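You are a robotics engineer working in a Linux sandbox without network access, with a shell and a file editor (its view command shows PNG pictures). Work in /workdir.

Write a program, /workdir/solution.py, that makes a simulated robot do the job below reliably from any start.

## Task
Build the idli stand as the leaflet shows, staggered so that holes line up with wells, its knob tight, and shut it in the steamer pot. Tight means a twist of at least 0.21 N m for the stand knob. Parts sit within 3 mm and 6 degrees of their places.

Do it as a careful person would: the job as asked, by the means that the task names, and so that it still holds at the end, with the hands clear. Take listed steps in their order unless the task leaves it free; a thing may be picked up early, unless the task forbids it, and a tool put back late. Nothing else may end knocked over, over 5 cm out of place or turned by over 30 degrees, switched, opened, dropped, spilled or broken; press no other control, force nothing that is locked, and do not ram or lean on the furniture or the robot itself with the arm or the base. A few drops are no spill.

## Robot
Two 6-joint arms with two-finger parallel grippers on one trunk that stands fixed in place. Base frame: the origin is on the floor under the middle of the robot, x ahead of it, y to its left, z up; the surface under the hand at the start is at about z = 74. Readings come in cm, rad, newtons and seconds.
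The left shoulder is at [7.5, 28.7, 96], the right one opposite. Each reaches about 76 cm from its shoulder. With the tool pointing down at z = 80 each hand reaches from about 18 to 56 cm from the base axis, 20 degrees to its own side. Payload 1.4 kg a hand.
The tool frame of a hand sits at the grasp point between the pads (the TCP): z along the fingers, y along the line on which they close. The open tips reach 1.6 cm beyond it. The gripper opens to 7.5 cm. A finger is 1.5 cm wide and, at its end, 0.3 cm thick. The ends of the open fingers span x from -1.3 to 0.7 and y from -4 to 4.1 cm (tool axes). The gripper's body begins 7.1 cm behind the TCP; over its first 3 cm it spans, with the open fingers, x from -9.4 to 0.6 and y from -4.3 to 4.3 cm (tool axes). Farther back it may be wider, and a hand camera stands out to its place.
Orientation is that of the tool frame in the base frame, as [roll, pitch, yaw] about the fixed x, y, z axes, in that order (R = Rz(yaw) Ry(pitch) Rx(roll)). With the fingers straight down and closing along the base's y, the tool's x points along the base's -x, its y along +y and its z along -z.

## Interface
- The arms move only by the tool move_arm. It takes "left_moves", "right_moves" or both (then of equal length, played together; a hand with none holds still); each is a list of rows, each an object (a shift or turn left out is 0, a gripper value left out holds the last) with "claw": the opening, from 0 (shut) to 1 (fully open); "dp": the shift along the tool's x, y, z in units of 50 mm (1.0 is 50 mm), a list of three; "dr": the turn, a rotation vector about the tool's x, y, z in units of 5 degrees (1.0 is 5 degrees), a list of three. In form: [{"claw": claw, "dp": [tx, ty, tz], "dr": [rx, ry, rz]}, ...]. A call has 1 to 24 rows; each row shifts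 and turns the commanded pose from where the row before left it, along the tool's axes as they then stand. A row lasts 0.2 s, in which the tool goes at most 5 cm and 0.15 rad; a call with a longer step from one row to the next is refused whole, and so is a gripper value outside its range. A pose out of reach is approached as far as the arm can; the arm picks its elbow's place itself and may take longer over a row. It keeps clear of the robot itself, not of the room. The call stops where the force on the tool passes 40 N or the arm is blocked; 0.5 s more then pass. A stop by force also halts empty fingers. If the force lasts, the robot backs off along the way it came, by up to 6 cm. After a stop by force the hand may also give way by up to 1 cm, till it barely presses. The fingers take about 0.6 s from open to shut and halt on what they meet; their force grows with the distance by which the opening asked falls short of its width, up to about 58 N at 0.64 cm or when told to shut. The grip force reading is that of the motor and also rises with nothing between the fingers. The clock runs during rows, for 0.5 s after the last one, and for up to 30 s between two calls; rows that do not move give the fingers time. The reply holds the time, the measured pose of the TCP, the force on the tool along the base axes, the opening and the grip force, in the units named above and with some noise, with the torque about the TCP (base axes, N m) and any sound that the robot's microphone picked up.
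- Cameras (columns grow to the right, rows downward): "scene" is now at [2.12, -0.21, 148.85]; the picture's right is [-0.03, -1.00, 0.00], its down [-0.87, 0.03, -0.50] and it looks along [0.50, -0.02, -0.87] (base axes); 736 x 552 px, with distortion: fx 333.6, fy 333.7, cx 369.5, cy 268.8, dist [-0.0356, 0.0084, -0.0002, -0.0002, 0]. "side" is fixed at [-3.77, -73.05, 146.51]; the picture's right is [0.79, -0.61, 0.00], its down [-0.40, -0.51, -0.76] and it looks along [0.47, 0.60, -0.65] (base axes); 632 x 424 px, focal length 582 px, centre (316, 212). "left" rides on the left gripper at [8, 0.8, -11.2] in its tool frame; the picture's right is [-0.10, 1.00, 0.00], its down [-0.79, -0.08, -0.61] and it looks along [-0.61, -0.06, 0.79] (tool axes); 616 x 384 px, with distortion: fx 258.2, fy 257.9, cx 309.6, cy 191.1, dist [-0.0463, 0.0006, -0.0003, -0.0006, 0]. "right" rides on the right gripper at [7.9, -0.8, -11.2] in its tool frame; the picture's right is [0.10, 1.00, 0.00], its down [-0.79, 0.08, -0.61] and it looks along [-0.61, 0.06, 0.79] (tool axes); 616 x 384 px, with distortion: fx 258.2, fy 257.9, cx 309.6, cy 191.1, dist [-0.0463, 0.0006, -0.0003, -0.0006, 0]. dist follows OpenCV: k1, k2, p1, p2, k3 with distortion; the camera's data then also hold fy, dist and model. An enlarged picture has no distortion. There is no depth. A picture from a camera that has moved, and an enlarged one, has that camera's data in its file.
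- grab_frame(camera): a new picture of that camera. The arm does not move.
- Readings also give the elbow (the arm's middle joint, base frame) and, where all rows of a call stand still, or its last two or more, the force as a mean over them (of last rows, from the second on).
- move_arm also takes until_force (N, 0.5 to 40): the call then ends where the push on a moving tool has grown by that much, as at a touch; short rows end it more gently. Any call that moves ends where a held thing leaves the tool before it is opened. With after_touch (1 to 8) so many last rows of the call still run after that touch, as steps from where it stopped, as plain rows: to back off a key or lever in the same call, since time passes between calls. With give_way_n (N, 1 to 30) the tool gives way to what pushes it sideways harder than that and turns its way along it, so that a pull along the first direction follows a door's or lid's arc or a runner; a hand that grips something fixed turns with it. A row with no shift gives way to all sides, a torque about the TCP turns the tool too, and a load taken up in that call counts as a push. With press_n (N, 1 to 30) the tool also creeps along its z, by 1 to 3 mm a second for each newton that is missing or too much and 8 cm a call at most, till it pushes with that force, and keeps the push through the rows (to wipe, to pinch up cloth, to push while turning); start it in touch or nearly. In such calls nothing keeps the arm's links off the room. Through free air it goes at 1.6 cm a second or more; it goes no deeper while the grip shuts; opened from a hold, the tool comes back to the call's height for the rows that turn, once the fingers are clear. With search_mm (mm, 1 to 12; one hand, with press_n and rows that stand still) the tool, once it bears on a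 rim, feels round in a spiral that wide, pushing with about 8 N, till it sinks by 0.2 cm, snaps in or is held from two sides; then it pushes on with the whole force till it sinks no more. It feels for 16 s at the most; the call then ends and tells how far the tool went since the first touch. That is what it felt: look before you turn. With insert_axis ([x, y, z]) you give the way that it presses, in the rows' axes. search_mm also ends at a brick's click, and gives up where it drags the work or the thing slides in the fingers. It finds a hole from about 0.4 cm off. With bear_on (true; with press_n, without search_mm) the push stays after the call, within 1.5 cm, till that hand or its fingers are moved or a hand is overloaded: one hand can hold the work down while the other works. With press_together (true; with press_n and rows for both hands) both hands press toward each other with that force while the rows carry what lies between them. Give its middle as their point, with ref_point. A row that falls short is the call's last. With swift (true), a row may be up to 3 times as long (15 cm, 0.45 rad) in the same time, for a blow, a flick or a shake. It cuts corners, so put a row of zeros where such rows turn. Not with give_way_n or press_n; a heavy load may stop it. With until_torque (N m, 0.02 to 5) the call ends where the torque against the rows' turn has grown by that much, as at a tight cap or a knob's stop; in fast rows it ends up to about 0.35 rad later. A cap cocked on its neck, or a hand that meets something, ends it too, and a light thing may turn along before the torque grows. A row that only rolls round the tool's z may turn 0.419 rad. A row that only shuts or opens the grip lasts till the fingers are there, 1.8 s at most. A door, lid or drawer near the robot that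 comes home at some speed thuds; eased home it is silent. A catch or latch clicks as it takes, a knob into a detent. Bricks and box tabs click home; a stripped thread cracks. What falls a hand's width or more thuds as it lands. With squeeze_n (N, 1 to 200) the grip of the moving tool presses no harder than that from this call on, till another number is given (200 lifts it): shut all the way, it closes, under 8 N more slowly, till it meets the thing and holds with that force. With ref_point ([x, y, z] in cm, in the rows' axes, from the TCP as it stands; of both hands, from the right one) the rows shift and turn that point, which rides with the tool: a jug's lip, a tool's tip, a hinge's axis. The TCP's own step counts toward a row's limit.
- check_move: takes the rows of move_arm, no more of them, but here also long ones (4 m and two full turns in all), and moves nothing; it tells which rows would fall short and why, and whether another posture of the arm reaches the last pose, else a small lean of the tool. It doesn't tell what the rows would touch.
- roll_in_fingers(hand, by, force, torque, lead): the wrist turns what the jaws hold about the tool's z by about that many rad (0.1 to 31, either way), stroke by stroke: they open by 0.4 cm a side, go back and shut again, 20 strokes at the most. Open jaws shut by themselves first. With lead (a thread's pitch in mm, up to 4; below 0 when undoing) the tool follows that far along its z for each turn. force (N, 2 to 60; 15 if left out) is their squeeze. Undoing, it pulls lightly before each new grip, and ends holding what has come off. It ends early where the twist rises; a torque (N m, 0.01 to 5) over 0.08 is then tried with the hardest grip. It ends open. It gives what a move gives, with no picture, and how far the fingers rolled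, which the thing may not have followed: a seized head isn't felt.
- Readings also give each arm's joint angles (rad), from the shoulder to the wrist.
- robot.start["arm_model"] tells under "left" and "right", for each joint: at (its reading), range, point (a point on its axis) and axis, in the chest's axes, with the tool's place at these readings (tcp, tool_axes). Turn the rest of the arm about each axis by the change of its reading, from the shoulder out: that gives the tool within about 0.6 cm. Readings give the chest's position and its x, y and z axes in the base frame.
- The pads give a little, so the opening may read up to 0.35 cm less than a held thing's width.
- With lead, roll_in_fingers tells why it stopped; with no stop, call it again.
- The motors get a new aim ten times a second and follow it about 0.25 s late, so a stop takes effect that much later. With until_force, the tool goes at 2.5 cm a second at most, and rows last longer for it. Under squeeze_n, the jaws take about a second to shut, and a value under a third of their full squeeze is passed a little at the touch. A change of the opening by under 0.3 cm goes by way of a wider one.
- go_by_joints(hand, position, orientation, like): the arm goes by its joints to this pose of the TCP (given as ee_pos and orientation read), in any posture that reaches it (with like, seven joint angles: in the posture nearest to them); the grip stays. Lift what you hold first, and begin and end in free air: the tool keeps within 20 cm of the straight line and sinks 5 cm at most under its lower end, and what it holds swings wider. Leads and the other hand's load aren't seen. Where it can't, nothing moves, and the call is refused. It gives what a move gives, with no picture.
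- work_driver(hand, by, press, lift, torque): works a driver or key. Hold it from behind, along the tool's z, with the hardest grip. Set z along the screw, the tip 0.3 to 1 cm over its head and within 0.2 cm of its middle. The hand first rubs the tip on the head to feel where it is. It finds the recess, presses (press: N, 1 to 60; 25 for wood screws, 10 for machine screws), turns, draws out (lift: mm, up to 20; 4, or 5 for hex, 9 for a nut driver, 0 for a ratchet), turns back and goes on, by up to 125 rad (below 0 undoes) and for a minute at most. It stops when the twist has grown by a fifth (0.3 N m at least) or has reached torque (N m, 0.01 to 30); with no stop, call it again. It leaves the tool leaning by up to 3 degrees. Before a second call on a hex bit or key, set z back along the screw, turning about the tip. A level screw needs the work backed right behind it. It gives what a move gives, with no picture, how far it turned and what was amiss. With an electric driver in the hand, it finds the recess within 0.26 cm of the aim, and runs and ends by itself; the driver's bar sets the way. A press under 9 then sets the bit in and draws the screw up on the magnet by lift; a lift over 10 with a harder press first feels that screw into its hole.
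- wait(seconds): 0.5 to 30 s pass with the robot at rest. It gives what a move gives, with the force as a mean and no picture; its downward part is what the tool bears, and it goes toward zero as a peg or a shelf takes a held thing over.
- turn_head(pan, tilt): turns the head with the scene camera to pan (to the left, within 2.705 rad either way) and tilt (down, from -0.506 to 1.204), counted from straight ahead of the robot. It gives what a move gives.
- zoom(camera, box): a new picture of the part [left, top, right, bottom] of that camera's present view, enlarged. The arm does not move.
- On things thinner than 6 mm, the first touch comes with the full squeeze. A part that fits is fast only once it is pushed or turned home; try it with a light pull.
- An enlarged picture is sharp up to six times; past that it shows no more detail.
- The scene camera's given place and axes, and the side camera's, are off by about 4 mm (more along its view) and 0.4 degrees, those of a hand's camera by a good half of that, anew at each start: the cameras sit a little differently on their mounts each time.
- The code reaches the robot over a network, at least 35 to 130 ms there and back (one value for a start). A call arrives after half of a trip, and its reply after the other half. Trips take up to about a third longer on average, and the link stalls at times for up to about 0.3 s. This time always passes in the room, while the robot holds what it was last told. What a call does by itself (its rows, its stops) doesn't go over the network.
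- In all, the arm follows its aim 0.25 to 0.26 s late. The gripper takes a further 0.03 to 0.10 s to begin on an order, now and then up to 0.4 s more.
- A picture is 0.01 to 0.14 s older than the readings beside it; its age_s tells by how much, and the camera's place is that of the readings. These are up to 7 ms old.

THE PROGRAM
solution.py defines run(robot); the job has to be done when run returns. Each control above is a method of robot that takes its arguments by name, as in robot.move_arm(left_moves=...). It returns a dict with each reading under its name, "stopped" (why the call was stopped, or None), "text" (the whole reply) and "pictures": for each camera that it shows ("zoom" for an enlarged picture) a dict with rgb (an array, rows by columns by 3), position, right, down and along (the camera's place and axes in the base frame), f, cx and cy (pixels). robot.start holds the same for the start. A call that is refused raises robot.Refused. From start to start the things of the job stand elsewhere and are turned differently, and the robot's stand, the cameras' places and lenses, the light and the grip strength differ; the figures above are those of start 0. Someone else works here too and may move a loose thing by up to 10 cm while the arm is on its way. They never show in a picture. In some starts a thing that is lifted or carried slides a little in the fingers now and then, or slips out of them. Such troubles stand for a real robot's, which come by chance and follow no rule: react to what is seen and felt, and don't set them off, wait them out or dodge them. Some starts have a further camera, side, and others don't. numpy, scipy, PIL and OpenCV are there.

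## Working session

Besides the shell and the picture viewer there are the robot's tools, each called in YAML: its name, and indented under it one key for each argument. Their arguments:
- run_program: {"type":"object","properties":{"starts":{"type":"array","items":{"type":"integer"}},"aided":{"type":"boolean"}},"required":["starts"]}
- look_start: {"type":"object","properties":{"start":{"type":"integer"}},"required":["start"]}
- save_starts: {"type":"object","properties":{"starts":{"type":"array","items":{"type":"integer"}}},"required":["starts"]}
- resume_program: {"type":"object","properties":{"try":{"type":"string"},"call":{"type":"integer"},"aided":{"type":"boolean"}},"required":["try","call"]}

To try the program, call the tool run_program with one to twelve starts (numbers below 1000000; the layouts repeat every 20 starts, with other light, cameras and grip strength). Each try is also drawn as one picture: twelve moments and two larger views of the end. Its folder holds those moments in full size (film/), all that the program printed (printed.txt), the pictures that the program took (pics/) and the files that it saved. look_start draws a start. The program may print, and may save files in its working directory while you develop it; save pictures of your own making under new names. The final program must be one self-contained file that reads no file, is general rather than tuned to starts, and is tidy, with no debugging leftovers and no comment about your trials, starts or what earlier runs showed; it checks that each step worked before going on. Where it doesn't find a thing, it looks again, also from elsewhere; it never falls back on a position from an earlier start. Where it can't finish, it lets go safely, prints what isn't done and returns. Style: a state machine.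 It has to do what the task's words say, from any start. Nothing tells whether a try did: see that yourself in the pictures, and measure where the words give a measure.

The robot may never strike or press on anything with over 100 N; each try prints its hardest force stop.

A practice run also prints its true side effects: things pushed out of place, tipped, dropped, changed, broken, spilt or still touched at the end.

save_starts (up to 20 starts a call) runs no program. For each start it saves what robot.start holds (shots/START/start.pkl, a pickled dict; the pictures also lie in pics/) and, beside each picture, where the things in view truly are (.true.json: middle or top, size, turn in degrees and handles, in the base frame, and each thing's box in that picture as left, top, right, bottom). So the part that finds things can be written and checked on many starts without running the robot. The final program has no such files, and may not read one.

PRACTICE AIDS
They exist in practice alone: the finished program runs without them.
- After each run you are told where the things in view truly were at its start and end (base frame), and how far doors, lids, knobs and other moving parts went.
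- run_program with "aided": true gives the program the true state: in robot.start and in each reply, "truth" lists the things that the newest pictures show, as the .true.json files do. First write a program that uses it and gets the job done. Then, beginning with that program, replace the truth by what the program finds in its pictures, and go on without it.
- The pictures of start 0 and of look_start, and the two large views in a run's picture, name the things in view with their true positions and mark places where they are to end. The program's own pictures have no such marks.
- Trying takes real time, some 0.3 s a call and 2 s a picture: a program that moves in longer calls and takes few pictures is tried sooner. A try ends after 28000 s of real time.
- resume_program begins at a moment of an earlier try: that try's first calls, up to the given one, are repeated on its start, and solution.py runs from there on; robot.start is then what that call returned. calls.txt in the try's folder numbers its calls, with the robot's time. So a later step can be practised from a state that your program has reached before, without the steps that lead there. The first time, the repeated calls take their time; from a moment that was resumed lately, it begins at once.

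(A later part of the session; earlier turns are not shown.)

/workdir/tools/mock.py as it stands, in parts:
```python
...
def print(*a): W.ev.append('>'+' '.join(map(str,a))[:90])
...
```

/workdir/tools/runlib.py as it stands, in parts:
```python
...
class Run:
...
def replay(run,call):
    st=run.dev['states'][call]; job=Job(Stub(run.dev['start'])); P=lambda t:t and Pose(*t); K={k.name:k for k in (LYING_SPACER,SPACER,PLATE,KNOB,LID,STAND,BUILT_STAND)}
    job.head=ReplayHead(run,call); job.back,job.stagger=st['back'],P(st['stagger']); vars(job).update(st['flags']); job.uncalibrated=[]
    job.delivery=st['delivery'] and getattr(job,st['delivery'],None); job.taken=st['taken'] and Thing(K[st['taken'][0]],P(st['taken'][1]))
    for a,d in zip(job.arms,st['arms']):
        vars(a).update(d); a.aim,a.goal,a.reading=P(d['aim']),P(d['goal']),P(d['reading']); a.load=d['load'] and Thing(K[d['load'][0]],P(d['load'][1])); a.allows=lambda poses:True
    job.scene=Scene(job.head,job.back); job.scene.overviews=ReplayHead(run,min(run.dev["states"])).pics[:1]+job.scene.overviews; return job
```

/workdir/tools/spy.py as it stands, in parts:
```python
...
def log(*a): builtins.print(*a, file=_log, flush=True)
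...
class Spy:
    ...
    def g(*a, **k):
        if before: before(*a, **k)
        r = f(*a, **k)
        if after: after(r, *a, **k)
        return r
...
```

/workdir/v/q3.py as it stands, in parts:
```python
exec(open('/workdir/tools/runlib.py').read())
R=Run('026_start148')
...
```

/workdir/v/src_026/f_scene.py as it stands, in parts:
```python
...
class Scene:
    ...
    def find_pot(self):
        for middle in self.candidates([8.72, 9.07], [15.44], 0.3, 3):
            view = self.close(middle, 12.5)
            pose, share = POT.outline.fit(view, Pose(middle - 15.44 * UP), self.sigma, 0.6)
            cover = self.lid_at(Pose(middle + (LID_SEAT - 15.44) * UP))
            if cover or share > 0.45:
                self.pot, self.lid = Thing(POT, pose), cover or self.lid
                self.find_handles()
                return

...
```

```bash
cd /workdir && grep -n "^==\|sight\|fit .*handle\|->" runs/026_start156/log.txt | cut -c1-170 | tail -60; cat v/q1.py; cat src/b_vision.py | sed -n 95,215p
```

```text
68:== pick call 121 t 119 real 321 cpu 17
69:    plate [52.79 40.56 75.44] left [48.01 12.71 75.84  0.   46.9 ] -> thread
72:    sight plate [52.67 40.53 75.33] off [-0.12 -0.03 -0.11] 
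78:== thread call 127 t 133 real 335 cpu 17
108:== look call 142 t 154 real 372 cpu 18
112:== pick call 158 t 159 real 408 cpu 21
113:    spacer [41.06  2.89 74.2 ] left [ 44.36 -37.7   75.3    0.    47.  ] -> thread
115:      fit SPACER.handle pic 160 moved [ 0.09 -0.26  0.13] lean 0.3 yaw -0 share 0.94
116:    sight spacer [41.15  2.63 74.33] off [ 0.09 -0.26  0.13] 
122:== thread call 164 t 175 real 422 cpu 21
126:      fit SPACER.handle pic 168 moved [ 0.09 -0.02 -0.04] lean 1.1 yaw 7 share 0.88
127:      fit SPACER.handle pic 168 moved [ 0.11 -0.05 -0.05] lean 1.9 yaw 7 share 0.87
132:      fit SPACER.handle pic 171 moved [ 0.01 -0.01 -0.  ] lean 0.4 yaw 7 share 0.84
133:      fit SPACER.handle pic 171 moved [ 0.03 -0.02 -0.  ] lean 0.8 yaw 7 share 0.82
146:== look call 178 t 191 real 455 cpu 22
150:== pick call 193 t 196 real 493 cpu 25
151:    plate [53.22 22.53 75.34] left [47.76 -9.01 75.74 15.02 39.92] -> thread
154:    sight plate [53.13 22.47 75.4 ] off [-0.09 -0.05  0.05] 
160:== thread call 199 t 211 real 503 cpu 25
196:== look call 216 t 231 real 545 cpu 26
200:== pick call 231 t 236 real 578 cpu 29
201:    spacer [ 30.24 -18.69  74.2 ] left [ 54.24 -63.52  75.3   -0.    32.98] -> thread
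203:      fit SPACER.handle pic 234 moved [-0.18 -0.23 -0.27] lean 0.0 yaw -0 share 0.30
204:== recover call 234 t 248 real 587 cpu 29 the spacer is not where it was
207:== look call 235 t 249 real 588 cpu 29
211:== pick call 251 t 257 real 621 cpu 31
212:    spacer [ 30.24 -18.69  74.2 ] left [ 54.34 -63.5   75.3  -15.02  39.99] -> thread
214:      fit SPACER.handle pic 255 moved [-0.5   0.23 -0.71] lean 0.1 yaw -0 share 0.30
215:== recover call 255 t 270 real 634 cpu 31 the spacer is not where it was
218:== look call 256 t 271 real 636 cpu 31
222:== pick call 271 t 279 real 672 cpu 34
223:    spacer [ 30.23 -18.7   74.2 ] left [ 54.24 -63.48  75.3  -15.04  32.99] -> thread
225:      fit SPACER.handle pic 275 moved [-0.58  0.48 -0.48] lean 0.0 yaw 0 share 0.16
226:== recover call 275 t 292 real 684 cpu 34 the spacer is not where it was
229:== look call 276 t 293 real 685 cpu 34
233:== pick call 292 t 301 real 720 cpu 37
234:    spacer [ 30.24 -18.69  74.2 ] left [ 54.34 -63.5   75.3  -15.02  39.99] -> thread
236:      fit SPACER.handle pic 296 moved [-0.51  0.52 -0.61] lean 0.0 yaw 0 share 0.25
237:== recover call 296 t 314 real 733 cpu 37 the spacer is not where it was
240:== look call 297 t 316 real 734 cpu 37
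244:== pick call 313 t 323 real 771 cpu 39
245:    spacer [ 30.24 -18.69  74.2 ] left [ 54.43 -63.52  75.3   -0.    46.98] -> thread
247:      fit SPACER.handle pic 317 moved [ 0.02 -0.52  0.88] lean 0.2 yaw -0 share 0.29
248:== recover call 317 t 336 real 783 cpu 39 the spacer is not where it was
251:== look call 318 t 338 real 785 cpu 39
255:== pick call 334 t 345 real 821 cpu 42
256:    spacer [ 30.24 -18.69  74.2 ] left [ 54.24 -63.47  75.3  -15.04  32.99] -> thread
258:      fit SPACER.handle pic 338 moved [-0.53  0.33 -0.61] lean 0.0 yaw 0 share 0.19
259:== recover call 338 t 358 real 834 cpu 42 the spacer is not where it was
262:== look call 339 t 360 real 836 cpu 42
266:== pick call 355 t 367 real 875 cpu 45
267:    spacer [ 30.24 -18.69  74.2 ] left [ 54.33 -63.52  75.3   -0.    39.98] -> thread
269:      fit SPACER.handle pic 358 moved [ 0.01 -0.6   0.84] lean 0.1 yaw -0 share 0.38
270:== recover call 358 t 379 real 889 cpu 45 the spacer is not where it was
273:== look call 359 t 381 real 891 cpu 45
277:== pick call 375 t 388 real 929 cpu 48
278:    spacer [ 30.24 -18.69  74.2 ] left [ 54.42 -63.54  75.3  -44.98  47.  ] -> thread
280:      fit SPACER.handle pic 378 moved [ 0.07 -0.68  0.98] lean 0.0 yaw -0 share 0.35
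281:== recover call 378 t 402 real 945 cpu 48 the spacer is not where it was
284:== give_up call 379 t 403 real 946 cpu 48
import re,glob,numpy as np
np.set_printoptions(precision=2,suppress=True,linewidth=200)
rows=[]
for f in sorted(glob.glob('runs/02[23456]*/log.txt')):
    L=open(f).read().split('\n')
    for i,l in enumerate(L):
        if l.startswith('== pick'):
            m=re.match(r'    (.*?) \[(.*?)\] (left|right) \[(.*?)\]',L[i+1])
            for k in L[i+2:i+6]:
                s=re.match(r'    sight .*? \[(.*?)\] off \[(.*?)\]',k)
                if s: rows.append((np.linalg.norm(np.array(s.group(2).split(),float)),f.split('/')[1],m.group(1),m.group(3),np.array(m.group(4).split(),float).round(),np.array(s.group(2).split(),float)))
rows.sort(key=lambda r:-r[0]); print(len(rows),np.percentile([r[0] for r in rows],[50,90,97]))
for r in rows[:24]: print(*r[1:])
    """Moves a frame till its points fall on spots in the picture.

    sigma holds the prior's six deviations, reach how many pixels the guess may be off and rolls
    the turns of the picture to try. Returns the frame and the mask of the points that were matched.
    """
    scale = view.scale(pose.apply(points.mean(0)))
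    best = pose, np.zeros(len(points), bool)
    if len(spots) < 6:
        return best
    tree, guess, leads = cKDTree(spots), view.project(pose.apply(points)), []
    for roll in rolls:
        rolled = (guess - guess.mean(0)) @ rot_z(roll)[:2, :2] + guess.mean(0)
        shifts = (spots[None] - rolled[:, None]).reshape(-1, 2)
        shifts = shifts[np.hypot(*shifts.T) < reach]
        if len(shifts):
            votes = cKDTree(shifts).query_ball_point(shifts, 0.35 * scale, return_length=True)
            for _ in range(3):
                shift = shifts[np.argmax(votes)]
                leads.append((votes.max(), rolled + shift))
                votes = np.where(np.hypot(*(shifts - shift).T) < 0.6 * scale, 0, votes)
    tight = max(1.2, 0.06 * scale)
    for _, pixels in sorted(leads, key=lambda lead: -lead[0])[:8]:
        twist = np.zeros(6)
        for gate in (0.45 * scale, 0.45 * scale, 0.4 * scale, 0.3 * scale, 0.15 * scale, tight):
            gap, nearest = tree.query(pixels)
            used = gap < gate
            if used.sum() < 5:
                break
            twist = refine(view, pose, twist, points[used].repeat(2, 0), spots[nearest[used]].repeat(2, 0),
                           np.tile(np.eye(2), (used.sum(), 1)), 0.25 * gate, sigma)
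            pixels = view.project(pose.nudged(twist).apply(points))
        else:
            used = tree.query(pixels)[0] < tight
            if used.sum() > best[1].sum():
                best = pose.nudged(twist), used
    return best


class Outline:
    """The edges that a round thing shows.

    An arc (radius, height, bulge, first, last) runs between two angles, in degrees from its point
    nearest the camera, on both sides; a bead's outline bulges out, or in, by the bead's radius.
    A wall (radius, low, high) gives the two upright edges of a cylinder. Or else bright discs
    (middle, radius) lie round the axis and tell how the thing is turned. grain is the finest detail
    that counts; turns are the changes of a guessed pose that a search tries.
    """

    def __init__(self, grain, arcs=(), walls=(), discs=(), turns=None):
        self.grain, self.arcs, self.walls, self.discs, self.turns = grain, arcs, walls, discs, turns or yawed([0])
        self.shows_yaw = bool(discs or turns)
        self.middle = np.mean([arc[1] for arc in arcs] + [middle[2] for middle, _ in discs]) * UP

    def seen_from(self, eye):
        """Points on the edges and the edges' directions, for a camera at a point of the thing's frame."""
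        points, tangents = [], []
        for radius, height, bulge, first, last in self.arcs:
            count = int(np.clip((last - first) * DEG * radius / (3 * self.grain), 3, 60))
            angles = (first + (last - first) * (np.arange(count) + 0.5) / count) * DEG
            angles = bearing(eye) + np.r_[angles, -angles]
            out = np.column_stack([np.cos(angles), np.sin(angles), 0 * angles])
            middle, along = radius * out + height * UP, np.cross(UP, out)
            across = np.cross(along, eye - middle) * np.sign(eye[2] - height)
            points.append(middle + bulge * across / np.linalg.norm(across, axis=1, keepdims=True))
            tangents.append(along)
        for radius, low, high in self.walls:
            heights = np.linspace(low, high, int(np.clip((high - low) / (3 * self.grain), 3, 30)))
            for side in (-1, 1):
                foot = radius * heading(bearing(eye) + side * np.arccos(min(radius / flat(eye), 1)))
                points.append(foot + heights[:, None] * UP)
                tangents.append(np.tile(UP, (len(heights), 1)))
        for middle, radius in self.discs:
            points.append(middle + ring(radius, 0, 40))
            tangents.append(np.cross(UP, ring(1, 0, 40)))
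        return np.vstack(points), np.vstack(tangents)

    def in_picture(self, view, pose):
        """The edges' points in the thing's frame, their pixels and their normals in the picture."""
        points, tangents = self.seen_from(pose.local(view.pose.p))
        pixels = view.project(pose.apply(points))
        along = view.project(pose.apply(points + 0.01 * tangents)) - pixels
        return points, pixels, along[:, ::-1] * [1, -1] / (np.linalg.norm(along, axis=1, keepdims=True) + 1e-9)

    def search(self, view, pose, reach):
        """The turned pose and the shift in the picture, up to a reach in cm, that lay the outline best on edges."""
        scale = view.scale(pose.apply(self.middle))
        shrink = max(self.grain * scale / 1.2, 1.0)
        span = int(reach * scale / shrink) + 1
        field = edge_field(cv2.resize(view.rgb, None, fx=1 / shrink, fy=1 / shrink, interpolation=cv2.INTER_AREA))
        field = np.pad(field, 2 * span + 2)
        poses = [pose @ turn for turn in self.turns]
        totals = np.zeros((len(poses), 2 * span + 1, 2 * span + 1))
        for turned, total in zip(poses, totals):
            _, pixels, normals = self.in_picture(view, turned)
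            corners = np.round((pixels + 0.5) / shrink - 0.5).astype(int) + span + 2
            for (x, y), slant in zip(corners, (normals @ [1, -1j]) ** 2):
                window = field[max(y, 0):y + 2 * span + 1, max(x, 0):x + 2 * span + 1]
                if window.shape == total.shape:
                    total += (window * slant).real
        offsets = np.moveaxis(np.mgrid[-span:span + 1, -span:span + 1][::-1], 0, -1)
        totals *= 1 - 0.15 * (offsets ** 2).sum(-1) / span ** 2
        best, row, column = np.unravel_index(np.argmax(totals), totals.shape)
        return poses[best], offsets[row, column] * shrink

    def fit(self, view, pose, sigma, reach):
        """Moves a pose till the outline lies on the picture's edges; also tells what share of it does."""
        grain = max(self.grain * view.scale(pose.apply(self.middle)), 1.2)
        sigma = sigma if self.shows_yaw else np.r_[sigma[:5], 1e-3]
        soft = blurred(view.rgb, max(0.25 * grain, 0.7))
        (pose, shift), twist, share = self.search(view, pose, reach), np.zeros(6), 0.0
        for gate in np.array([7.0, 5.0, 3.0] * bool(self.discs) + [2.0, 2.0, 1.5, 1.0, 0.7, 0.5]) * grain:
            points, pixels, normals = self.in_picture(view, pose.nudged(twist))
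            pixels, shift = pixels + shift, 0
            offsets, found = nearest_edges(view, soft, pixels, normals, gate, bool(self.discs))
            if found.sum() < 8:
                return pose, 0.0
            share = found.mean()
            twist = refine(view, pose, twist, points[found], (pixels + offsets[:, None] * normals)[found],
                           normals[found], 0.4 * gate, sigma)
        return pose.nudged(twist), share
```

```bash
cd /workdir && grep -n "^==" runs/026_start157/log.txt | tail -42 | cut -c1-120; awk '/^== cover/{c++} c>=1' runs/026_start157/log.txt | sed -n 1,75p | cut -c1-200
```

```text
609:== screw call 712 t 699 real 1909 cpu 77
617:== screw call 717 t 712 real 1957 cpu 77
625:== screw call 722 t 724 real 2005 cpu 77
633:== screw call 729 t 739 real 2049 cpu 77
641:== screw call 736 t 755 real 2093 cpu 77
646:== recover call 740 t 766 real 2123 cpu 78 the plate is not where it was
650:== look call 742 t 769 real 2126 cpu 78
655:== reach_knob call 753 t 778 real 2154 cpu 79
665:== screw call 760 t 792 real 2174 cpu 79
673:== tighten call 765 t 806 real 2206 cpu 79
683:== look call 780 t 824 real 2266 cpu 80
687:== pick call 792 t 830 real 2293 cpu 81
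697:== put_in_pot call 799 t 844 real 2317 cpu 81
733:== look call 827 t 876 real 2415 cpu 83
736:== search call 861 t 880 real 2486 cpu 96
743:== pick call 890 t 916 real 2540 cpu 99
753:== put_in_pot call 897 t 927 real 2565 cpu 99
778:== look call 919 t 948 real 2637 cpu 100
781:== search call 953 t 951 real 2728 cpu 115
788:== pick call 985 t 989 real 2779 cpu 118
798:== put_in_pot call 992 t 1001 real 2804 cpu 118
818:== look call 1006 t 1014 real 2851 cpu 119
821:== search call 1041 t 1017 real 2928 cpu 132
828:== pick call 1070 t 1054 real 2976 cpu 135
838:== put_in_pot call 1076 t 1063 real 2997 cpu 135
863:== look call 1096 t 1081 real 3060 cpu 136
867:== pick call 1106 t 1085 real 3079 cpu 137
877:== cover call 1112 t 1096 real 3092 cpu 137
907:== look call 1137 t 1127 real 3171 cpu 138
911:== pick call 1158 t 1131 real 3210 cpu 144
921:== look call 1164 t 1147 real 3230 cpu 144
926:== cover call 1185 t 1154 real 3269 cpu 146
950:== look call 1202 t 1181 real 3332 cpu 146
954:== pick call 1223 t 1184 real 3365 cpu 149
964:== look call 1229 t 1197 real 3377 cpu 149
968:== cover call 1249 t 1202 real 3409 cpu 151
997:== look call 1271 t 1233 real 3484 cpu 152
1001:== pick call 1293 t 1237 real 3513 cpu 154
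1011:== look call 1300 t 1251 real 3534 cpu 154
1016:== cover call 1320 t 1256 real 3569 cpu 157
1040:== look call 1335 t 1281 real 3610 cpu 157
1044:== pick call 1357 t 1285 real 3643 cpu 160
== cover call 1112 t 1096 real 3092 cpu 137
    slide 1113 [ 39.61 -53.97  82.91] lag [ 0.06  0.   -0.07  0.01  0.05  0.03] F [ 0.1  1.  -3.6] T [-0.06 -0.03 -0.03]
    settle 1114 [ 55.02 -36.81 100.62] lag [ 0.22 -0.14  0.03  0.47 -0.25  0.32] F [ 5.3  0.5 -0.3] T [-0.03  0.16  0.02] trim [0. 0. 0.]
    slide 1115 [ 55.06 -36.87  99.17] lag [ 0.17 -0.08 -0.03  0.53 -0.14  0.21] F [11.7  0.6  1.8] T [-0.01  0.1  -0.05]
    settle 1117 [ 55.17 -36.86  99.1 ] lag [ 0.06 -0.09  0.04  0.04 -0.2   0.01] F [8.  0.1 1.8] T [ 0.    0.13 -0.1 ] trim [ 0.12 -0.11 -0.02]
      fit NEAR_RIM[POT] pic 1118 moved [ 0.02 -0.03 -0.  ] lean 0.0 yaw -0 share 0.97
      fit LID.outline pic 1118 moved [-0.04  0.39  0.04] lean 0.3 yaw 12 share 0.67
      fit LID.outline pic 1118 moved [-0.03  0.39  0.04] lean 0.4 yaw 12 share 0.67
    track True [ 55.3  -36.53  93.19] yaw 12 lean 0.3 
    slide 1119 [ 55.14 -37.19  99.  ] lag [ 0.17 -0.18  0.1   0.07  0.09 -0.03] F [-3.9  0.4 -3.3] T [-0.01  0.   -0.03]
    settle 1120 [ 55.33 -37.44  99.06] lag [-0.02  0.07  0.04 -0.08  0.03 -0.02] F [-2.6  0.  -4. ] T [ 0.   -0.03 -0.07] trim [ 0.28 -0.28  0.08]
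      fit NEAR_RIM[POT] pic 1121 moved [ 0.02 -0.02 -0.  ] lean 0.0 yaw -0 share 0.94
      fit LID.outline pic 1121 moved [-0.06 -0.01  0.04] lean 0.1 yaw 12 share 0.73
      fit LID.outline pic 1121 moved [-0.06 -0.    0.05] lean 0.1 yaw 12 share 0.73
    track True [ 55.39 -37.08  93.2 ] yaw 12 lean 0.1 
    slide 1122 [ 55.46 -37.39  96.34] lag [-0.1   0.03 -0.28  0.14  0.11  0.09] F [ 3.5 -0.1  0.1] T [0.   0.11 0.  ]
    settle 1124 [ 55.38 -37.41  96.02] lag [-0.02  0.05  0.03  0.06 -0.1   0.09] F [ 2.7  0.3 -0.9] T [0.03 0.03 0.02] trim [ 0.17 -0.25 -0.16]
      fit LID.outline pic 1125 moved [-0.12  0.    0.06] lean 0.9 yaw 12 share 0.59
      fit LID.outline pic 1125 moved [-0.5   0.32  0.42] lean 1.3 yaw 12 share 0.73
    track True [ 54.93 -36.74  90.58] yaw 12 lean 1.3 
    slide 1126 [ 55.72 -37.88  95.58] lag [ 0.07  0.11  0.04 -0.11 -0.16 -0.06] F [-7.3  1.6 -3.8] T [-0.01  0.01 -0.07]
    settle 1130 [ 55.74 -37.79  95.6 ] lag [ 0.05  0.02  0.03 -0.13 -0.22 -0.29] F [-1.4 -0.1 -2.2] T [ 0.    0.02 -0.03] trim [ 0.18 -0.18 -0.13]
      fit LID.outline pic 1131 moved [ 0.03  0.05 -0.04] lean 0.2 yaw 12 share 0.70
      fit LID.outline pic 1131 moved [ 0.05  0.03 -0.06] lean 0.1 yaw 12 share 0.71
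    track True [ 55.38 -36.97  90.13] yaw 12 lean 0.2 
    slide 1132 [ 56.44 -38.1   95.27] lag [-0.65  0.33 -1.14  1.12  2.15  0.64] F [-1.4  0.   1.7] T [-0.19  0.18 -0.09]
    bear -1.5 1133 [ 56.31 -38.15  95.1 ] lag [-0.52  0.38 -0.98  1.5   1.59 -0.11] F [3.4 0.4 6.9] T [-0.39  0.28 -0.07]
    bear 0.0 1135 [ 56.29 -38.13  95.1 ] lag [-0.5   0.36 -0.98  1.9   1.51 -0.52] F [6.4 0.5 5.2] T [-0.39  0.27 -0.11]
    release 1136 opening 4.67 [ 55.87 -37.79  94.12] lag [-0.09  0.02  0.    0.1  -0.   -0.29] F [1.8 1.  0.7] T [-0.07 -0.01  0.02]
    slide 1137 [ 55.63 -37.76 100.22] lag [ 0.15 -0.01  0.43  0.07 -0.62  0.12] F [-9.   0.7 -4. ] T [-0.02 -0.15 -0.04]
== look call 1137 t 1127 real 3171 cpu 138
    state at call 1138
    scene tiers 0 top_spacer False covered False plates 0 spacers 0 knob False
    fallen? [('lid', '[ 55.41 -37.14  90.11] yaw -0 lean 5.9')]
== pick call 1158 t 1131 real 3210 cpu 144
    lid [ 55.41 -37.14  90.11] right [49.3  -7.86 96.07 -0.5  45.18] -> cover
    settle 1159 [ 54.4  -36.34  98.98] lag [ 0.21 -0.21  0.08  0.29 -0.3   0.01] F [ 0.5 -1.1  1.3] T [0.07 0.05 0.  ] trim [0. 0. 0.]
      fit LID.handle pic 1160 moved [ 0.87 -1.02 -1.11] lean 6.0 yaw -0 share 0.93
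    sight lid [ 56.28 -38.16  89.  ] off [ 0.87 -1.02 -1.11] 
    slide 1161 [ 55.76 -37.32  95.95] lag [ 0.01 -0.25 -0.    0.34  0.08 -0.03] F [1.  0.1 4.3] T [ 0.01  0.13 -0.01]
    slide 1162 [ 55.77 -37.67  94.87] lag [0.06 0.02 0.09 0.32 0.03 0.05] F [-1.5  0.   0.9] T [ 0.    0.05 -0.04]
    settle 1162 [ 55.77 -37.67  94.87] lag [0.06 0.02 0.09 0.32 0.03 0.05] F [-1.5  0.   0.9] T [ 0.    0.05 -0.04] trim [ 0.12 -0.19  0.04]
    grip 1163 opening 3.10 [ 55.76 -37.69  94.88] lag [ 0.07  0.04  0.08  0.39 -0.03  0.18] F [-0.9  0.6  1.5] T [-0.13  0.02 -0.01]
    bear 2.2 1164 [ 55.83 -37.71  95.02] lag [-0.    0.06 -0.07  0.32  0.09  0.05] F [ 1.5  0.1 -1.3] T [-0.04  0.05 -0.02]
== look call 1164 t 1147 real 3230 cpu 144
    slide 1165 [ 55.7  -37.51  98.81] lag [ 0.13 -0.14  0.1   0.25 -0.31 -0.11] F [-3.7 -0.1 -5.4] T [-0.01 -0.07  0.02]
    state at call 1166
    scene tiers 0 top_spacer False covered False plates 0 spacers 0 knob False
       pot [ 55.43 -37.02  73.99] yaw -0 lean 0.1
== cover call 1185 t 1154 real 3269 cpu 146
    settle 1187 [ 55.37 -37.   100.65] lag [-0.07 -0.07 -0.04 -0.    0.2  -0.11] F [-3.2  1.7 -1.9] T [-0.06  0.03 -0.07] trim [ 0.23 -0.23  0.11]
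    slide 1188 [ 55.39 -37.15  99.28] lag [-0.1   0.08 -0.17  0.15  0.1  -0.  ] F [10.5 -0.7  2. ] T [ 0.02  0.15 -0.07]
    settle 1188 [ 55.39 -37.15  99.28] lag [-0.1   0.08 -0.17  0.15  0.1  -0.  ] F [10.5 -0.7  2. ] T [ 0.02  0.15 -0.07] trim [ 0.23 -0.23  0.11]
      fit NEAR_RIM[POT] pic 1189 moved [ 0.03 -0.03 -0.  ] lean 0.0 yaw -0 share 0.95
      fit LID.outline pic 1189 moved [-0.27  0.74  0.23] lean 0.1 yaw 15 share 0.55
      fit LID.outline pic 1189 moved [-0.33  0.79  0.32] lean 0.3 yaw 15 share 0.55
    track True [ 55.26 -36.36  93.59] yaw 15 lean 0.1 
    slide 1190 [ 55.72 -37.72  99.1 ] lag [-0.15 -0.08 -0.22  0.12  0.33 -0.2 ] F [ 4.2 -0.6  0.8] T [ 0.05  0.14 -0.02]
    settle 1191 [ 55.64 -37.83  99.02] lag [-0.07  0.04 -0.14 -0.05  0.09  0.29] F [ 2.  -0.3 -0.1] T [0.01 0.03 0.01] trim [ 0.16 -0.27  0.  ]
      fit NEAR_RIM[POT] pic 1192 moved [ 0.02 -0.02 -0.  ] lean 0.0 yaw -0 share 0.96
      fit LID.outline pic 1192 moved [-0.04  0.01  0.13] lean 0.2 yaw 15 share 0.56
      fit LID.outline pic 1192 moved [-0.14  0.13  0.34] lean 0.9 yaw 15 share 0.58
    track True [ 55.47 -37.03  93.46] yaw 15 lean 0.2 
    slide 1193 [ 55.62 -37.78  95.93] lag [-0.01 -0.03 -0.18  0.01  0.04  0.  ] F [ 2.9 -0.1  0.2] T [0.02 0.13 0.02]
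    settle 1195 [ 55.62 -37.77  95.77] lag [-0.01 -0.04 -0.02  0.02 -0.08  0.01] F [-0.1  0.1 -1.4] T [ 0.    0.   -0.01] trim [ 0.16 -0.25 -0.13]
      fit LID.outline pic 1196 moved [-0.02 -0.05  0.09] lean 0.6 yaw 15 share 0.69
      fit LID.outline pic 1196 moved [ 0.02 -0.08  0.06] lean 0.8 yaw 15 share 0.69
    track True [ 55.41 -37.03  90.3 ] yaw 15 lean 0.6 
    slide 1197 [ 56.3  -38.01  95.3 ] lag [-0.69  0.2  -1.05  0.54  2.23 -0.02] F [2.7 0.  2.6] T [-0.19  0.22 -0.12]
    bear -1.5 1198 [ 56.26 -37.81  95.16] lag [-0.64 -0.   -0.91  0.8   1.92 -0.23] F [ 3.1 -1.1  5.8] T [-0.28  0.13  0.07]
    bear 0.0 1200 [ 56.24 -37.92  95.11] lag [-0.62  0.11 -0.86  0.71  2.14 -0.54] F [-3.4  1.7  0.2] T [-0.28 -0.06  0.07]
    release 1201 opening 4.69 [ 55.9  -37.85  94.68] lag [-0.28  0.04 -0.43  0.57  1.32 -0.09] F [-1.5  0.3  0.1] T [-0.01 -0.11  0.07]
    slide 1202 [ 55.45 -37.78 100.31] lag [ 0.16 -0.03  0.3   0.1  -0.35  0.11] F [-4.   1.2 -3.6] T [-0.02 -0.1   0.06]
== look call 1202 t 1181 real 3332 cpu 146
    state at call 1203
```

```bash
cd /workdir && cat > v/q4.py <<'E'
import re,glob,numpy as np
np.set_printoptions(precision=2,suppress=True,linewidth=200)
vec=lambda l,k=0:np.array(re.findall(r'\[(.*?)\]',l)[k].split(),float)
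rows=[]
for f in sorted(glob.glob('runs/02[0-9]*/log.txt')):
    L=open(f).read().split('\n')
    for i,l in enumerate(L):
        if l.startswith('== cover'):
            j=next(k for k in range(i+1,len(L)) if L[k].startswith(('==','END')))
            B=L[i:j]
            p=max(k for k in range(i) if L[k].startswith('== pick'))
            try:
                s=vec(next(x for x in L[p:i] if 'sight lid' in x)); g=vec(next(x for x in L[p:i] if x.startswith('    grip')))
                tr=[k for k,x in enumerate(B) if x.startswith('    track')]
                offs=[]
                for k in tr:
                    tip=vec(next(x for x in B[:k][::-1] if x.startswith(('    settle','    slide')))); offs.append(tip[2]-vec(B[k])[2])
                seat=next(x for x in B if 'bear -1.5' in x); rel=next(x for x in B if 'bear 0.0' in x)
            except StopIteration: continue
            nxt=L[j+3:j+6]; ok=any('finish' in x for x in L[j:j+8])
            true=vec(rel)[2]-88.7
            rows.append((ok,g[2]-s[2]-true,offs[-1]-true))
            print(f.split('/')[1],'ok ' if ok else 'BAD','pot',vec(rel)[:2].round(),'hand %.2f'%(g[2]-s[2]),'seenz %.2f'%s[2],'true %.2f'%true,'track',np.array(offs),'lag',vec(seat,1)[:3],vec(rel,1)[:3])
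r=np.array([x[1:] for x in rows if x[0]]); print(len(r),r.mean(0),r.std(0),np.corrcoef(r.T)[0,1])
E
python3 v/q4.py
```

```text
022_start63 ok  pot [ 62. -23.] hand 5.93 seenz 73.82 true 5.66 track [5.63 5.68 5.65 5.76 5.76] lag [0.13 0.05 0.27] [0.1  0.12 0.13]
022_start65 ok  pot [ 54. -27.] hand 5.94 seenz 73.83 true 5.69 track [5.94 5.93 5.89 5.92 5.9 ] lag [-0.08  0.1   0.15] [-0.12  0.05  0.23]
022_start66 ok  pot [ 55. -37.] hand 5.93 seenz 73.78 true 5.69 track [5.8  5.81 5.73 5.75] lag [0.03 0.02 0.07] [0.03 0.06 0.06]
022_start67 ok  pot [ 54. -27.] hand 5.92 seenz 73.73 true 5.64 track [5.89 5.93 5.87 5.85 5.85 5.73] lag [-0.08 -0.01  0.22] [-0.14  0.01  0.21]
022_start76 ok  pot [ 55. -22.] hand 5.87 seenz 73.80 true 5.59 track [5.79 5.79] lag [-0.    0.06  0.15] [-0.02  0.01  0.18]
024_start104 ok  pot [ 49. -28.] hand 6.02 seenz 73.97 true 5.85 track [5.96 5.94] lag [0.1  0.09 0.07] [-0.01  0.06  0.12]
024_start110 ok  pot [ 55. -27.] hand 5.80 seenz 89.16 true 5.72 track [6.04 5.86 5.85 5.83] lag [ 0.05 -0.11  0.18] [ 0.04 -0.02  0.12]
024_start119 ok  pot [ 46. -30.] hand 5.93 seenz 73.67 true 5.47 track [5.6  5.61] lag [0.06 0.1  0.1 ] [ 0.   -0.01  0.16]
024_start133 ok  pot [ 54. -32.] hand 5.76 seenz 73.81 true 5.52 track [5.69 5.59 5.6 ] lag [ 0.07 -0.04  0.09] [-0.01 -0.1   0.06]
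025_start120 BAD pot [ 55. -27.] hand 5.99 seenz 73.92 true 6.04 track [5.58 5.57] lag [ 0.12 -0.01 -0.47] [ 0.12  0.   -0.42]
025_start120 ok  pot [ 55. -27.] hand 5.93 seenz 88.91 true 5.68 track [5.76 5.59 5.58] lag [ 0.15  0.03 -0.01] [ 0.18  0.   -0.06]
025_start121 ok  pot [ 50. -37.] hand 5.82 seenz 73.81 true 5.49 track [5.59 5.54 5.52] lag [ 0.   -0.02  0.09] [-0.06 -0.01  0.05]
025_start123 ok  pot [ 62. -17.] hand 5.89 seenz 73.73 true 5.53 track [5.65 5.63 5.67] lag [0.03 0.15 0.22] [0.   0.14 0.12]
025_start125 ok  pot [ 54. -27.] hand 5.98 seenz 73.85 true 5.76 track [5.79 5.84] lag [ 0.08 -0.    0.1 ] [0.01 0.05 0.04]
025_start126 ok  pot [ 54. -37.] hand 5.96 seenz 73.81 true 5.69 track [5.8  5.84] lag [ 0.01 -0.09  0.17] [0.04 0.02 0.09]
025_start127 ok  pot [ 54. -27.] hand 5.93 seenz 73.76 true 5.60 track [5.76 5.69 5.69] lag [0.09 0.09 0.15] [-0.02  0.13  0.09]
025_start129 ok  pot [ 50. -27.] hand 5.98 seenz 73.80 true 5.66 track [5.77 5.69] lag [ 0.09 -0.01  0.11] [0.06 0.04 0.12]
025_start134 ok  pot [ 55. -22.] hand 5.95 seenz 73.53 true 5.38 track [5.6  5.53] lag [-0.04 -0.01  0.17] [-0.06  0.15  0.23]
025_start136 ok  pot [ 55. -22.] hand 5.97 seenz 73.85 true 5.75 track [5.86 5.99] lag [ 0.1  -0.01  0.12] [-0.05  0.06  0.1 ]
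025_start138 ok  pot [ 54. -37.] hand 5.96 seenz 73.66 true 5.62 track [5.74 5.73 5.78 5.71 5.69] lag [ 0.03 -0.04  0.19] [0.02 0.01 0.07]
025_start153 ok  pot [ 54. -32.] hand 6.15 seenz 73.78 true 5.83 track [5.99 5.95] lag [0.07 0.07 0.19] [ 0.01 -0.    0.14]
026_start142 ok  pot [ 50. -38.] hand 5.98 seenz 73.67 true 5.73 track [5.83 5.81 5.79 5.76] lag [ 0.06 -0.02  0.04] [ 0.06 -0.02  0.04]
026_start143 BAD pot [ 65. -22.] hand 5.89 seenz 73.78 true 6.02 track [5.51 5.51 5.54] lag [-0.14 -0.02 -0.51] [-0.08  0.07 -0.48]
026_start143 BAD pot [ 65. -22.] hand 5.86 seenz 88.95 true 6.19 track [5.57 5.61 5.72 5.66 5.67] lag [-0.04  0.1  -0.47] [-0.01 -0.   -0.51]
026_start143 ok  pot [ 65. -22.] hand 6.00 seenz 88.90 true 5.73 track [5.72 5.78 5.75] lag [0.12 0.02 0.18] [0.14 0.03 0.06]
026_start144 ok  pot [ 49. -27.] hand 5.89 seenz 73.92 true 5.62 track [5.78 5.76 5.71] lag [0.04 0.06 0.14] [-0.03 -0.04  0.15]
026_start150 ok  pot [ 54. -27.] hand 6.14 seenz 73.90 true 5.92 track [6.   5.98 6.03] lag [ 0.02 -0.08  0.15] [-0.01 -0.    0.05]
026_start151 ok  pot [ 44. -37.] hand 5.83 seenz 73.87 true 5.56 track [5.68 5.66 5.6  5.6  5.62 5.62] lag [-0.08  0.05  0.07] [-0.07  0.01  0.06]
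026_start152 ok  pot [ 55. -16.] hand 5.92 seenz 73.86 true 5.61 track [5.71 5.69 5.65 5.71 5.68] lag [0.05 0.06 0.08] [0.02 0.04 0.07]
026_start155 BAD pot [ 44. -37.] hand 5.92 seenz 73.73 true 6.21 track [5.75 5.67] lag [-0.06 -0.09 -0.48] [ 0.03 -0.32 -0.49]
026_start155 ok  pot [ 44. -37.] hand 6.00 seenz 89.25 true 6.03 track [6.12 6.21 6.03] lag [0.1  0.   0.19] [ 0.12 -0.06  0.15]
026_start157 BAD pot [ 56. -38.] hand 5.95 seenz 73.78 true 6.40 track [5.91 5.86 5.44 5.47] lag [-0.52  0.38 -0.98] [-0.5   0.36 -0.98]
026_start157 BAD pot [ 56. -38.] hand 5.88 seenz 89.00 true 6.41 track [5.69 5.56 5.47] lag [-0.64 -0.   -0.91] [-0.62  0.11 -0.86]
026_start157 BAD pot [ 56. -38.] hand 5.90 seenz 89.03 true 6.48 track [5.97 5.78 5.67 5.53] lag [-0.36  0.15 -0.93] [-0.51  0.15 -0.82]
026_start157 BAD pot [ 56. -38.] hand 5.85 seenz 88.99 true 6.39 track [5.61 5.48 5.35] lag [-0.65  0.14 -0.9 ] [-0.71  0.06 -0.94]
026_start159 ok  pot [ 47. -27.] hand 5.94 seenz 73.69 true 5.51 track [5.63 5.63 5.64] lag [0.03 0.13 0.2 ] [-0.02 -0.01  0.15]
026_start173 ok  pot [ 55. -32.] hand 5.74 seenz 73.72 true 5.44 track [5.58 5.56 5.51] lag [ 0.01 -0.04  0.19] [0.02 0.07 0.13]
29 [0.28 0.09] [0.11 0.07] 0.24669048122748838
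```

```bash
cd /workdir && cat > v/q5.py <<'E'
import re,glob,numpy as np
np.set_printoptions(precision=2,suppress=True,linewidth=200)
vec=lambda l,k=0:np.array(re.findall(r'\[(.*?)\]',l)[k].split(),float)
for f in sorted(glob.glob('runs/02[4-9]*/log.txt')):
    L=open(f).read().split('\n')
    for i,l in enumerate(L):
        if l.startswith('== cover'):
            j=next(k for k in range(i+1,len(L)) if L[k].startswith(('==','END')))
            B=L[i:j]
            ks=[k for k,x in enumerate(B) if 'bear -1.5' in x]
            if not ks: continue
            k=ks[0]; ok=any('finish' in x for x in L[j:j+8])
            pre=next(x for x in B[:k-1][::-1] if x.startswith(('    settle','    slide')))
            lid=next((x for x in L[j:j+7] if 'lid' in x),'')
            print(f.split('/')[1][4:],'ok ' if ok else 'BAD',vec(pre,1)[2:5],vec(B[k-1],1)[:5],vec(B[k],1)[:5],vec(B[k+1],1)[:5], '' if ok else lid.strip()[-60:])
E
python3 v/q5.py
```

```text
start104 ok  [ 0.03 -0.03 -0.02] [-0.02  0.03 -0.26 -0.03 -0.02] [ 0.1   0.09  0.07  0.21 -0.24] [-0.01  0.06  0.12  0.02 -0.18] 
start110 ok  [ 0.02  0.   -0.06] [-0.12 -0.03 -0.   -0.1   0.03] [ 0.05 -0.11  0.18 -0.16 -0.48] [ 0.04 -0.02  0.12 -0.29 -0.28] 
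start119 ok  [ 0.06  0.   -0.12] [-0.13 -0.03 -0.02  0.04  0.18] [ 0.06  0.1   0.1   0.03 -0.23] [ 0.   -0.01  0.16 -0.3  -0.18] 
start133 ok  [-0.03  0.04  0.01] [-0.11  0.09 -0.06  0.07  0.25] [ 0.07 -0.04  0.09 -0.24 -0.19] [-0.01 -0.1   0.06 -0.27 -0.09] 
start120 BAD [ 0.04 -0.09 -0.03] [-0.07 -0.01 -0.66 -0.08  0.6 ] [ 0.12 -0.01 -0.47  0.11  0.2 ] [ 0.12  0.   -0.42 -0.09  0.03] lid [ 54.78 -27.04  89.26] yaw -0 lean 1.8
start120 ok  [ 0.03  0.19 -0.29] [ 0.12 -0.05 -0.15 -0.   -0.24] [ 0.15  0.03 -0.01 -0.05 -0.18] [ 0.18  0.   -0.06 -0.   -0.4 ] 
start121 ok  [0.   0.01 0.04] [-0.1   0.07 -0.21  0.08  0.33] [ 0.   -0.02  0.09 -0.2  -0.32] [-0.06 -0.01  0.05 -0.3  -0.1 ] 
start123 ok  [ 0.01 -0.15  0.03] [-0.   -0.01  0.08  0.12 -0.03] [ 0.03  0.15  0.22  0.07 -0.25] [ 0.    0.14  0.12 -0.02 -0.1 ] 
start125 ok  [0.02 0.06 0.12] [ 0.02  0.03 -0.01 -0.13  0.12] [ 0.08 -0.    0.1   0.06 -0.16] [ 0.01  0.05  0.04 -0.14 -0.1 ] 
start126 ok  [-0.08  0.08  0.12] [-0.1  -0.09 -0.09  0.19  0.21] [ 0.01 -0.09  0.17 -0.3  -0.12] [ 0.04  0.02  0.09 -0.28 -0.01] 
start127 ok  [-0.06  0.02  0.11] [-0.08 -0.17 -0.14  0.01  0.23] [ 0.09  0.09  0.15 -0.03 -0.27] [-0.02  0.13  0.09 -0.28 -0.17] 
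start129 ok  [-0.02  0.06 -0.05] [-0.08 -0.02 -0.14 -0.14  0.12] [ 0.09 -0.01  0.11  0.06 -0.17] [ 0.06  0.04  0.12 -0.19 -0.05] 
start134 ok  [-0.1  -0.03  0.17] [-0.05  0.02  0.08 -0.09  0.34] [-0.04 -0.01  0.17 -0.02 -0.  ] [-0.06  0.15  0.23 -0.22  0.16] 
start136 ok  [0.06 0.02 0.05] [-0.02  0.02 -0.03  0.11  0.19] [ 0.1  -0.01  0.12 -0.13 -0.39] [-0.05  0.06  0.1  -0.2  -0.12] 
start138 ok  [0.1  0.04 0.13] [-0.06  0.09 -0.13 -0.    0.36] [ 0.03 -0.04  0.19 -0.3  -0.37] [ 0.02  0.01  0.07 -0.2   0.05] 
start153 ok  [-0.01  0.15  0.22] [-0.07 -0.01 -0.08  0.01  0.21] [ 0.07  0.07  0.19 -0.31 -0.08] [ 0.01 -0.    0.14 -0.07  0.04] 
start142 ok  [ 0.07  0.08 -0.14] [-0.01  0.03 -0.19  0.15  0.15] [ 0.06 -0.02  0.04 -0.11 -0.16] [ 0.06 -0.02  0.04 -0.26 -0.  ] 
start143 BAD [ 0.04  0.17 -0.13] [-0.21 -0.05 -0.71  0.    0.66] [-0.14 -0.02 -0.51  0.18  0.61] [-0.08  0.07 -0.48  0.35  0.62] lid [ 64.98 -21.91  88.84] yaw -0 lean 1.7
start143 BAD [-0.    0.05  0.  ] [-0.12 -0.05 -0.8  -0.05  0.45] [-0.04  0.1  -0.47  0.14  0.47] [-0.01 -0.   -0.51  0.22  0.37] lid [ 65.28 -21.9   89.19] yaw -0 lean 2.6
start143 ok  [-0.04 -0.07 -0.1 ] [ 0.04 -0.05 -0.07 -0.12 -0.06] [ 0.12  0.02  0.18 -0.11 -0.18] [ 0.14  0.03  0.06 -0.11 -0.06] 
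start144 ok  [-0.05 -0.05  0.11] [-0.01 -0.04  0.03  0.11  0.11] [ 0.04  0.06  0.14 -0.14 -0.18] [-0.03 -0.04  0.15 -0.16  0.12] 
start150 ok  [-0.01 -0.04  0.14] [ 0.02 -0.01 -0.13  0.02  0.03] [ 0.02 -0.08  0.15 -0.07 -0.03] [-0.01 -0.    0.05 -0.12  0.02] 
start151 ok  [ 0.07  0.05 -0.07] [-0.12 -0.02 -0.14  0.12  0.34] [-0.08  0.05  0.07 -0.2  -0.19] [-0.07  0.01  0.06 -0.32  0.03] 
start152 ok  [-0.04 -0.06 -0.04] [-0.03 -0.05 -0.05  0.2   0.19] [ 0.05  0.06  0.08  0.04 -0.18] [ 0.02  0.04  0.07 -0.12 -0.28] 
start155 BAD [ 0.07 -0.07  0.29] [-0.11 -0.11 -0.61 -0.28  1.08] [-0.06 -0.09 -0.48 -0.53  0.72] [ 0.03 -0.32 -0.49 -0.87  0.71] lid [ 43.87 -36.13  89.88] yaw 0 lean 1.7
start155 ok  [-0.03  0.39  0.01] [ 0.    0.07 -0.08  0.13  0.21] [ 0.1   0.    0.19  0.33 -0.17] [ 0.12 -0.06  0.15 -0.24 -0.16] 
start157 BAD [ 0.03 -0.13 -0.22] [-0.65  0.33 -1.14  1.12  2.15] [-0.52  0.38 -0.98  1.5   1.59] [-0.5   0.36 -0.98  1.9   1.51] fallen? [('lid', '[ 55.41 -37.14  90.11] yaw -0 lean 5.9')]
start157 BAD [-0.02  0.02 -0.08] [-0.69  0.2  -1.05  0.54  2.23] [-0.64 -0.   -0.91  0.8   1.92] [-0.62  0.11 -0.86  0.71  2.14] lid [ 55.93 -37.47  88.86] yaw 0 lean 3.0
start157 BAD [-0.22  0.02  0.14] [-0.4   0.01 -1.05  0.45  1.36] [-0.36  0.15 -0.93  0.44  1.47] [-0.51  0.15 -0.82  0.8   1.52] lid [ 55.37 -37.01  89.08] yaw 0 lean 2.0
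start157 BAD [-0.06  0.08  0.  ] [-0.75  0.17 -1.03  0.52  2.28] [-0.65  0.14 -0.9   0.93  1.99] [-0.71  0.06 -0.94  0.81  2.2 ] lid [ 55.73 -37.49  88.83] yaw -0 lean 1.9
start159 ok  [-0.01 -0.04  0.11] [-0.11 -0.04 -0.23  0.06  0.4 ] [ 0.03  0.13  0.2  -0.27 -0.17] [-0.02 -0.01  0.15 -0.27 -0.23] 
start173 ok  [-0.01  0.02  0.36] [-0.03  0.06 -0.06  0.02  0.36] [ 0.01 -0.04  0.19 -0.16 -0.15] [ 0.02  0.07  0.13 -0.06  0.07] 
```

```bash
cd /workdir && for r in 143 144 155; do echo == $r; awk '/^== put_in_pot/{c++} c>=1' runs/026_start$r/log.txt | grep "^==\|^       \(stand\|pot\|plate\)\|track" | cut -c1-110 | awk '/== cover/{exit} {print}'; done; ls runs/026_start143/; cat runs/026_start143/printed.txt | tail -30 | cut -c1-300
```

```text
== 143
== put_in_pot call 650 t 778 real 2029 cpu 59
    track True [ 65.03 -21.67 106.65] yaw -9 lean 0.3 
    track True [ 64.98 -21.92 106.22] yaw -8 lean 0.3 
    track True [ 65.38 -22.01  89.85] yaw -9 lean 0.1 
    track True [ 65.17 -21.99  89.71] yaw -9 lean 0.2 
    track True [ 65.17 -21.99  89.71] yaw -9 lean 0.2 
    track True [ 65.13 -21.98  89.76] yaw -8 lean 0.1 
== look call 681 t 812 real 2155 cpu 61
       stand [ 65.19 -22.01  74.4 ] yaw 0 lean 0.0
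       plate [ 65.07 -21.97  88.02] yaw -9 lean 0.1
== pick call 691 t 817 real 2177 cpu 63
== put_in_pot call 697 t 830 real 2200 cpu 63
    track True [ 65.03 -21.81  89.79] yaw -9 lean 0.5 
    track True [ 64.86 -21.73  89.48] yaw -8 lean 0.3 
    track True [ 64.92 -21.77  89.72] yaw -8 lean 0.2 
    track True [ 64.93 -21.83  89.78] yaw -8 lean 0.1 
== look call 718 t 850 real 2274 cpu 64
       plate [ 64.95 -21.87  88.04] yaw -8 lean 0.1
== pick call 728 t 855 real 2296 cpu 65
== 144
== put_in_pot call 639 t 722 real 1919 cpu 64
    track True [ 49.59 -26.93 106.56] yaw 23 lean 0.8 
    track True [ 49.74 -27.2  106.55] yaw 22 lean 0.2 
    track True [ 49.86 -27.09  89.61] yaw 23 lean 0.1 
    track True [ 49.7  -27.19  89.79] yaw 22 lean 0.0 
== look call 661 t 748 real 2018 cpu 65
       stand [ 49.53 -27.22  74.4 ] yaw 0 lean 0.0
       plate [ 49.59 -27.25  87.82] yaw 22 lean 0.2
== pick call 671 t 751 real 2040 cpu 66
== 155
== put_in_pot call 514 t 683 real 1711 cpu 50
    track True [ 44.36 -36.72 106.53] yaw -79 lean 1.0 
    track True [ 44.41 -37.13 106.53] yaw -79 lean 0.2 
    track True [ 44.64 -36.89  89.59] yaw -79 lean 0.3 
== look call 529 t 703 real 1773 cpu 50
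       stand [ 44.68 -36.65  74.4 ] yaw 0 lean 0.0
       plate [ 44.79 -36.74  87.75] yaw 41 lean 0.3
== pick call 539 t 706 real 1791 cpu 52
== put_in_pot call 546 t 719 real 1814 cpu 52
    track True [ 44.54 -37.08  89.87] yaw 41 lean 0.3 
    track True [ 44.42 -37.18  89.62] yaw 41 lean 0.2 
== look call 559 t 732 real 1851 cpu 53
       plate [ 44.13 -37.12  87.72] yaw 41 lean 0.3
== pick call 569 t 735 real 1874 cpu 54
== put_in_pot call 576 t 748 real 1896 cpu 54
    track True [ 44.81 -37.17  89.82] yaw 40 lean 0.4 
== look call 585 t 758 real 1929 cpu 55
       plate [ 44.39 -37.    87.76] yaw 40 lean 0.3
== pick call 595 t 761 real 1954 cpu 56
calls.txt
dev.pkl
film
film.png
log.txt
pics
printed.txt
solution.py
The stand is built, its knob is tight and it is shut in the pot.
```

```bash
cd /workdir && cat > v/q6.py <<'E'
import sys
exec(open('/workdir/tools/runlib.py').read())
import re
np.set_printoptions(precision=2,suppress=True,linewidth=200)
for n in sys.argv[1:]:
    R=Run(n); L=open(R.d+'/log.txt').read()
    p=[int(x) for x in re.findall(r'== put_in_pot call (\d+)',L)]; 
    pots=[f for f in R.fits if f['tag']=='POT.outline' and f['share']>.45]
    c=max(c for c in R.dev['states'] if c>p[-1] and c<int(re.findall(r'== cover call (\d+)',L)[0]))
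    c=min(c for c in R.dev['states'] if c>p[-1])
    j=replay(R,c); sc=j.scene
    if not sc.stand: print(n,'no stand'); continue
    print(n,'pot',sc.pot.p,'stand',sc.stand.p,'d',(sc.stand.p-sc.pot.p)[:2],'plate z %.2f'%sc.top_plate.p[2],'pot before',np.mean([f['p'] for f in pots if f['call']<p[0]][-3:],0),'n',len(p))
E
python3 v/q6.py $(ls runs | grep "026" | grep -v "148\|156")
```

```text
026_start142 pot [ 49.94 -37.52  73.99] stand [ 49.84 -37.39  74.4 ] d [-0.1   0.13] plate z 87.83 pot before [ 49.95 -37.51  73.99] n 1
026_start143 pot [ 64.95 -21.92  74.01] stand [ 65.09 -21.9   74.4 ] d [0.14 0.02] plate z 88.00 pot before [ 64.99 -21.93  74.01] n 2
026_start144 pot [ 49.62 -27.23  74.01] stand [ 49.52 -27.22  74.4 ] d [-0.09  0.01] plate z 87.82 pot before [ 49.62 -27.24  74.  ] n 1
026_start150 pot [ 53.98 -27.26  74.  ] stand [ 54.01 -27.3   74.4 ] d [ 0.03 -0.04] plate z 87.86 pot before [ 54.   -27.26  73.99] n 1
026_start151 pot [ 44.45 -36.84  74.  ] stand [ 44.42 -36.77  74.4 ] d [-0.03  0.07] plate z 87.83 pot before [ 44.45 -36.84  74.  ] n 1
026_start152 pot [ 54.87 -16.27  74.  ] stand [ 54.73 -16.39  74.4 ] d [-0.14 -0.12] plate z 87.82 pot before [ 54.83 -16.3   74.  ] n 1
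026_start155 pot [ 44.49 -36.94  73.97] stand [ 44.29 -36.91  74.4 ] d [-0.2   0.02] plate z 87.76 pot before [ 44.49 -36.93  73.97] n 3
026_start157 pot [ 55.42 -37.01  73.99] stand [ 55.39 -36.99  74.4 ] d [-0.04  0.03] plate z 87.88 pot before [ 55.43 -37.    73.99] n 4
026_start159 pot [ 47.05 -27.01  74.03] stand [ 47.15 -26.93  74.4 ] d [0.1  0.07] plate z 87.84 pot before [ 47.05 -27.02  74.02] n 2
026_start173 pot [ 55.2  -32.29  74.  ] stand [ 55.21 -32.21  74.4 ] d [0.01 0.08] plate z 87.86 pot before [ 55.2  -32.29  74.  ] n 1
```

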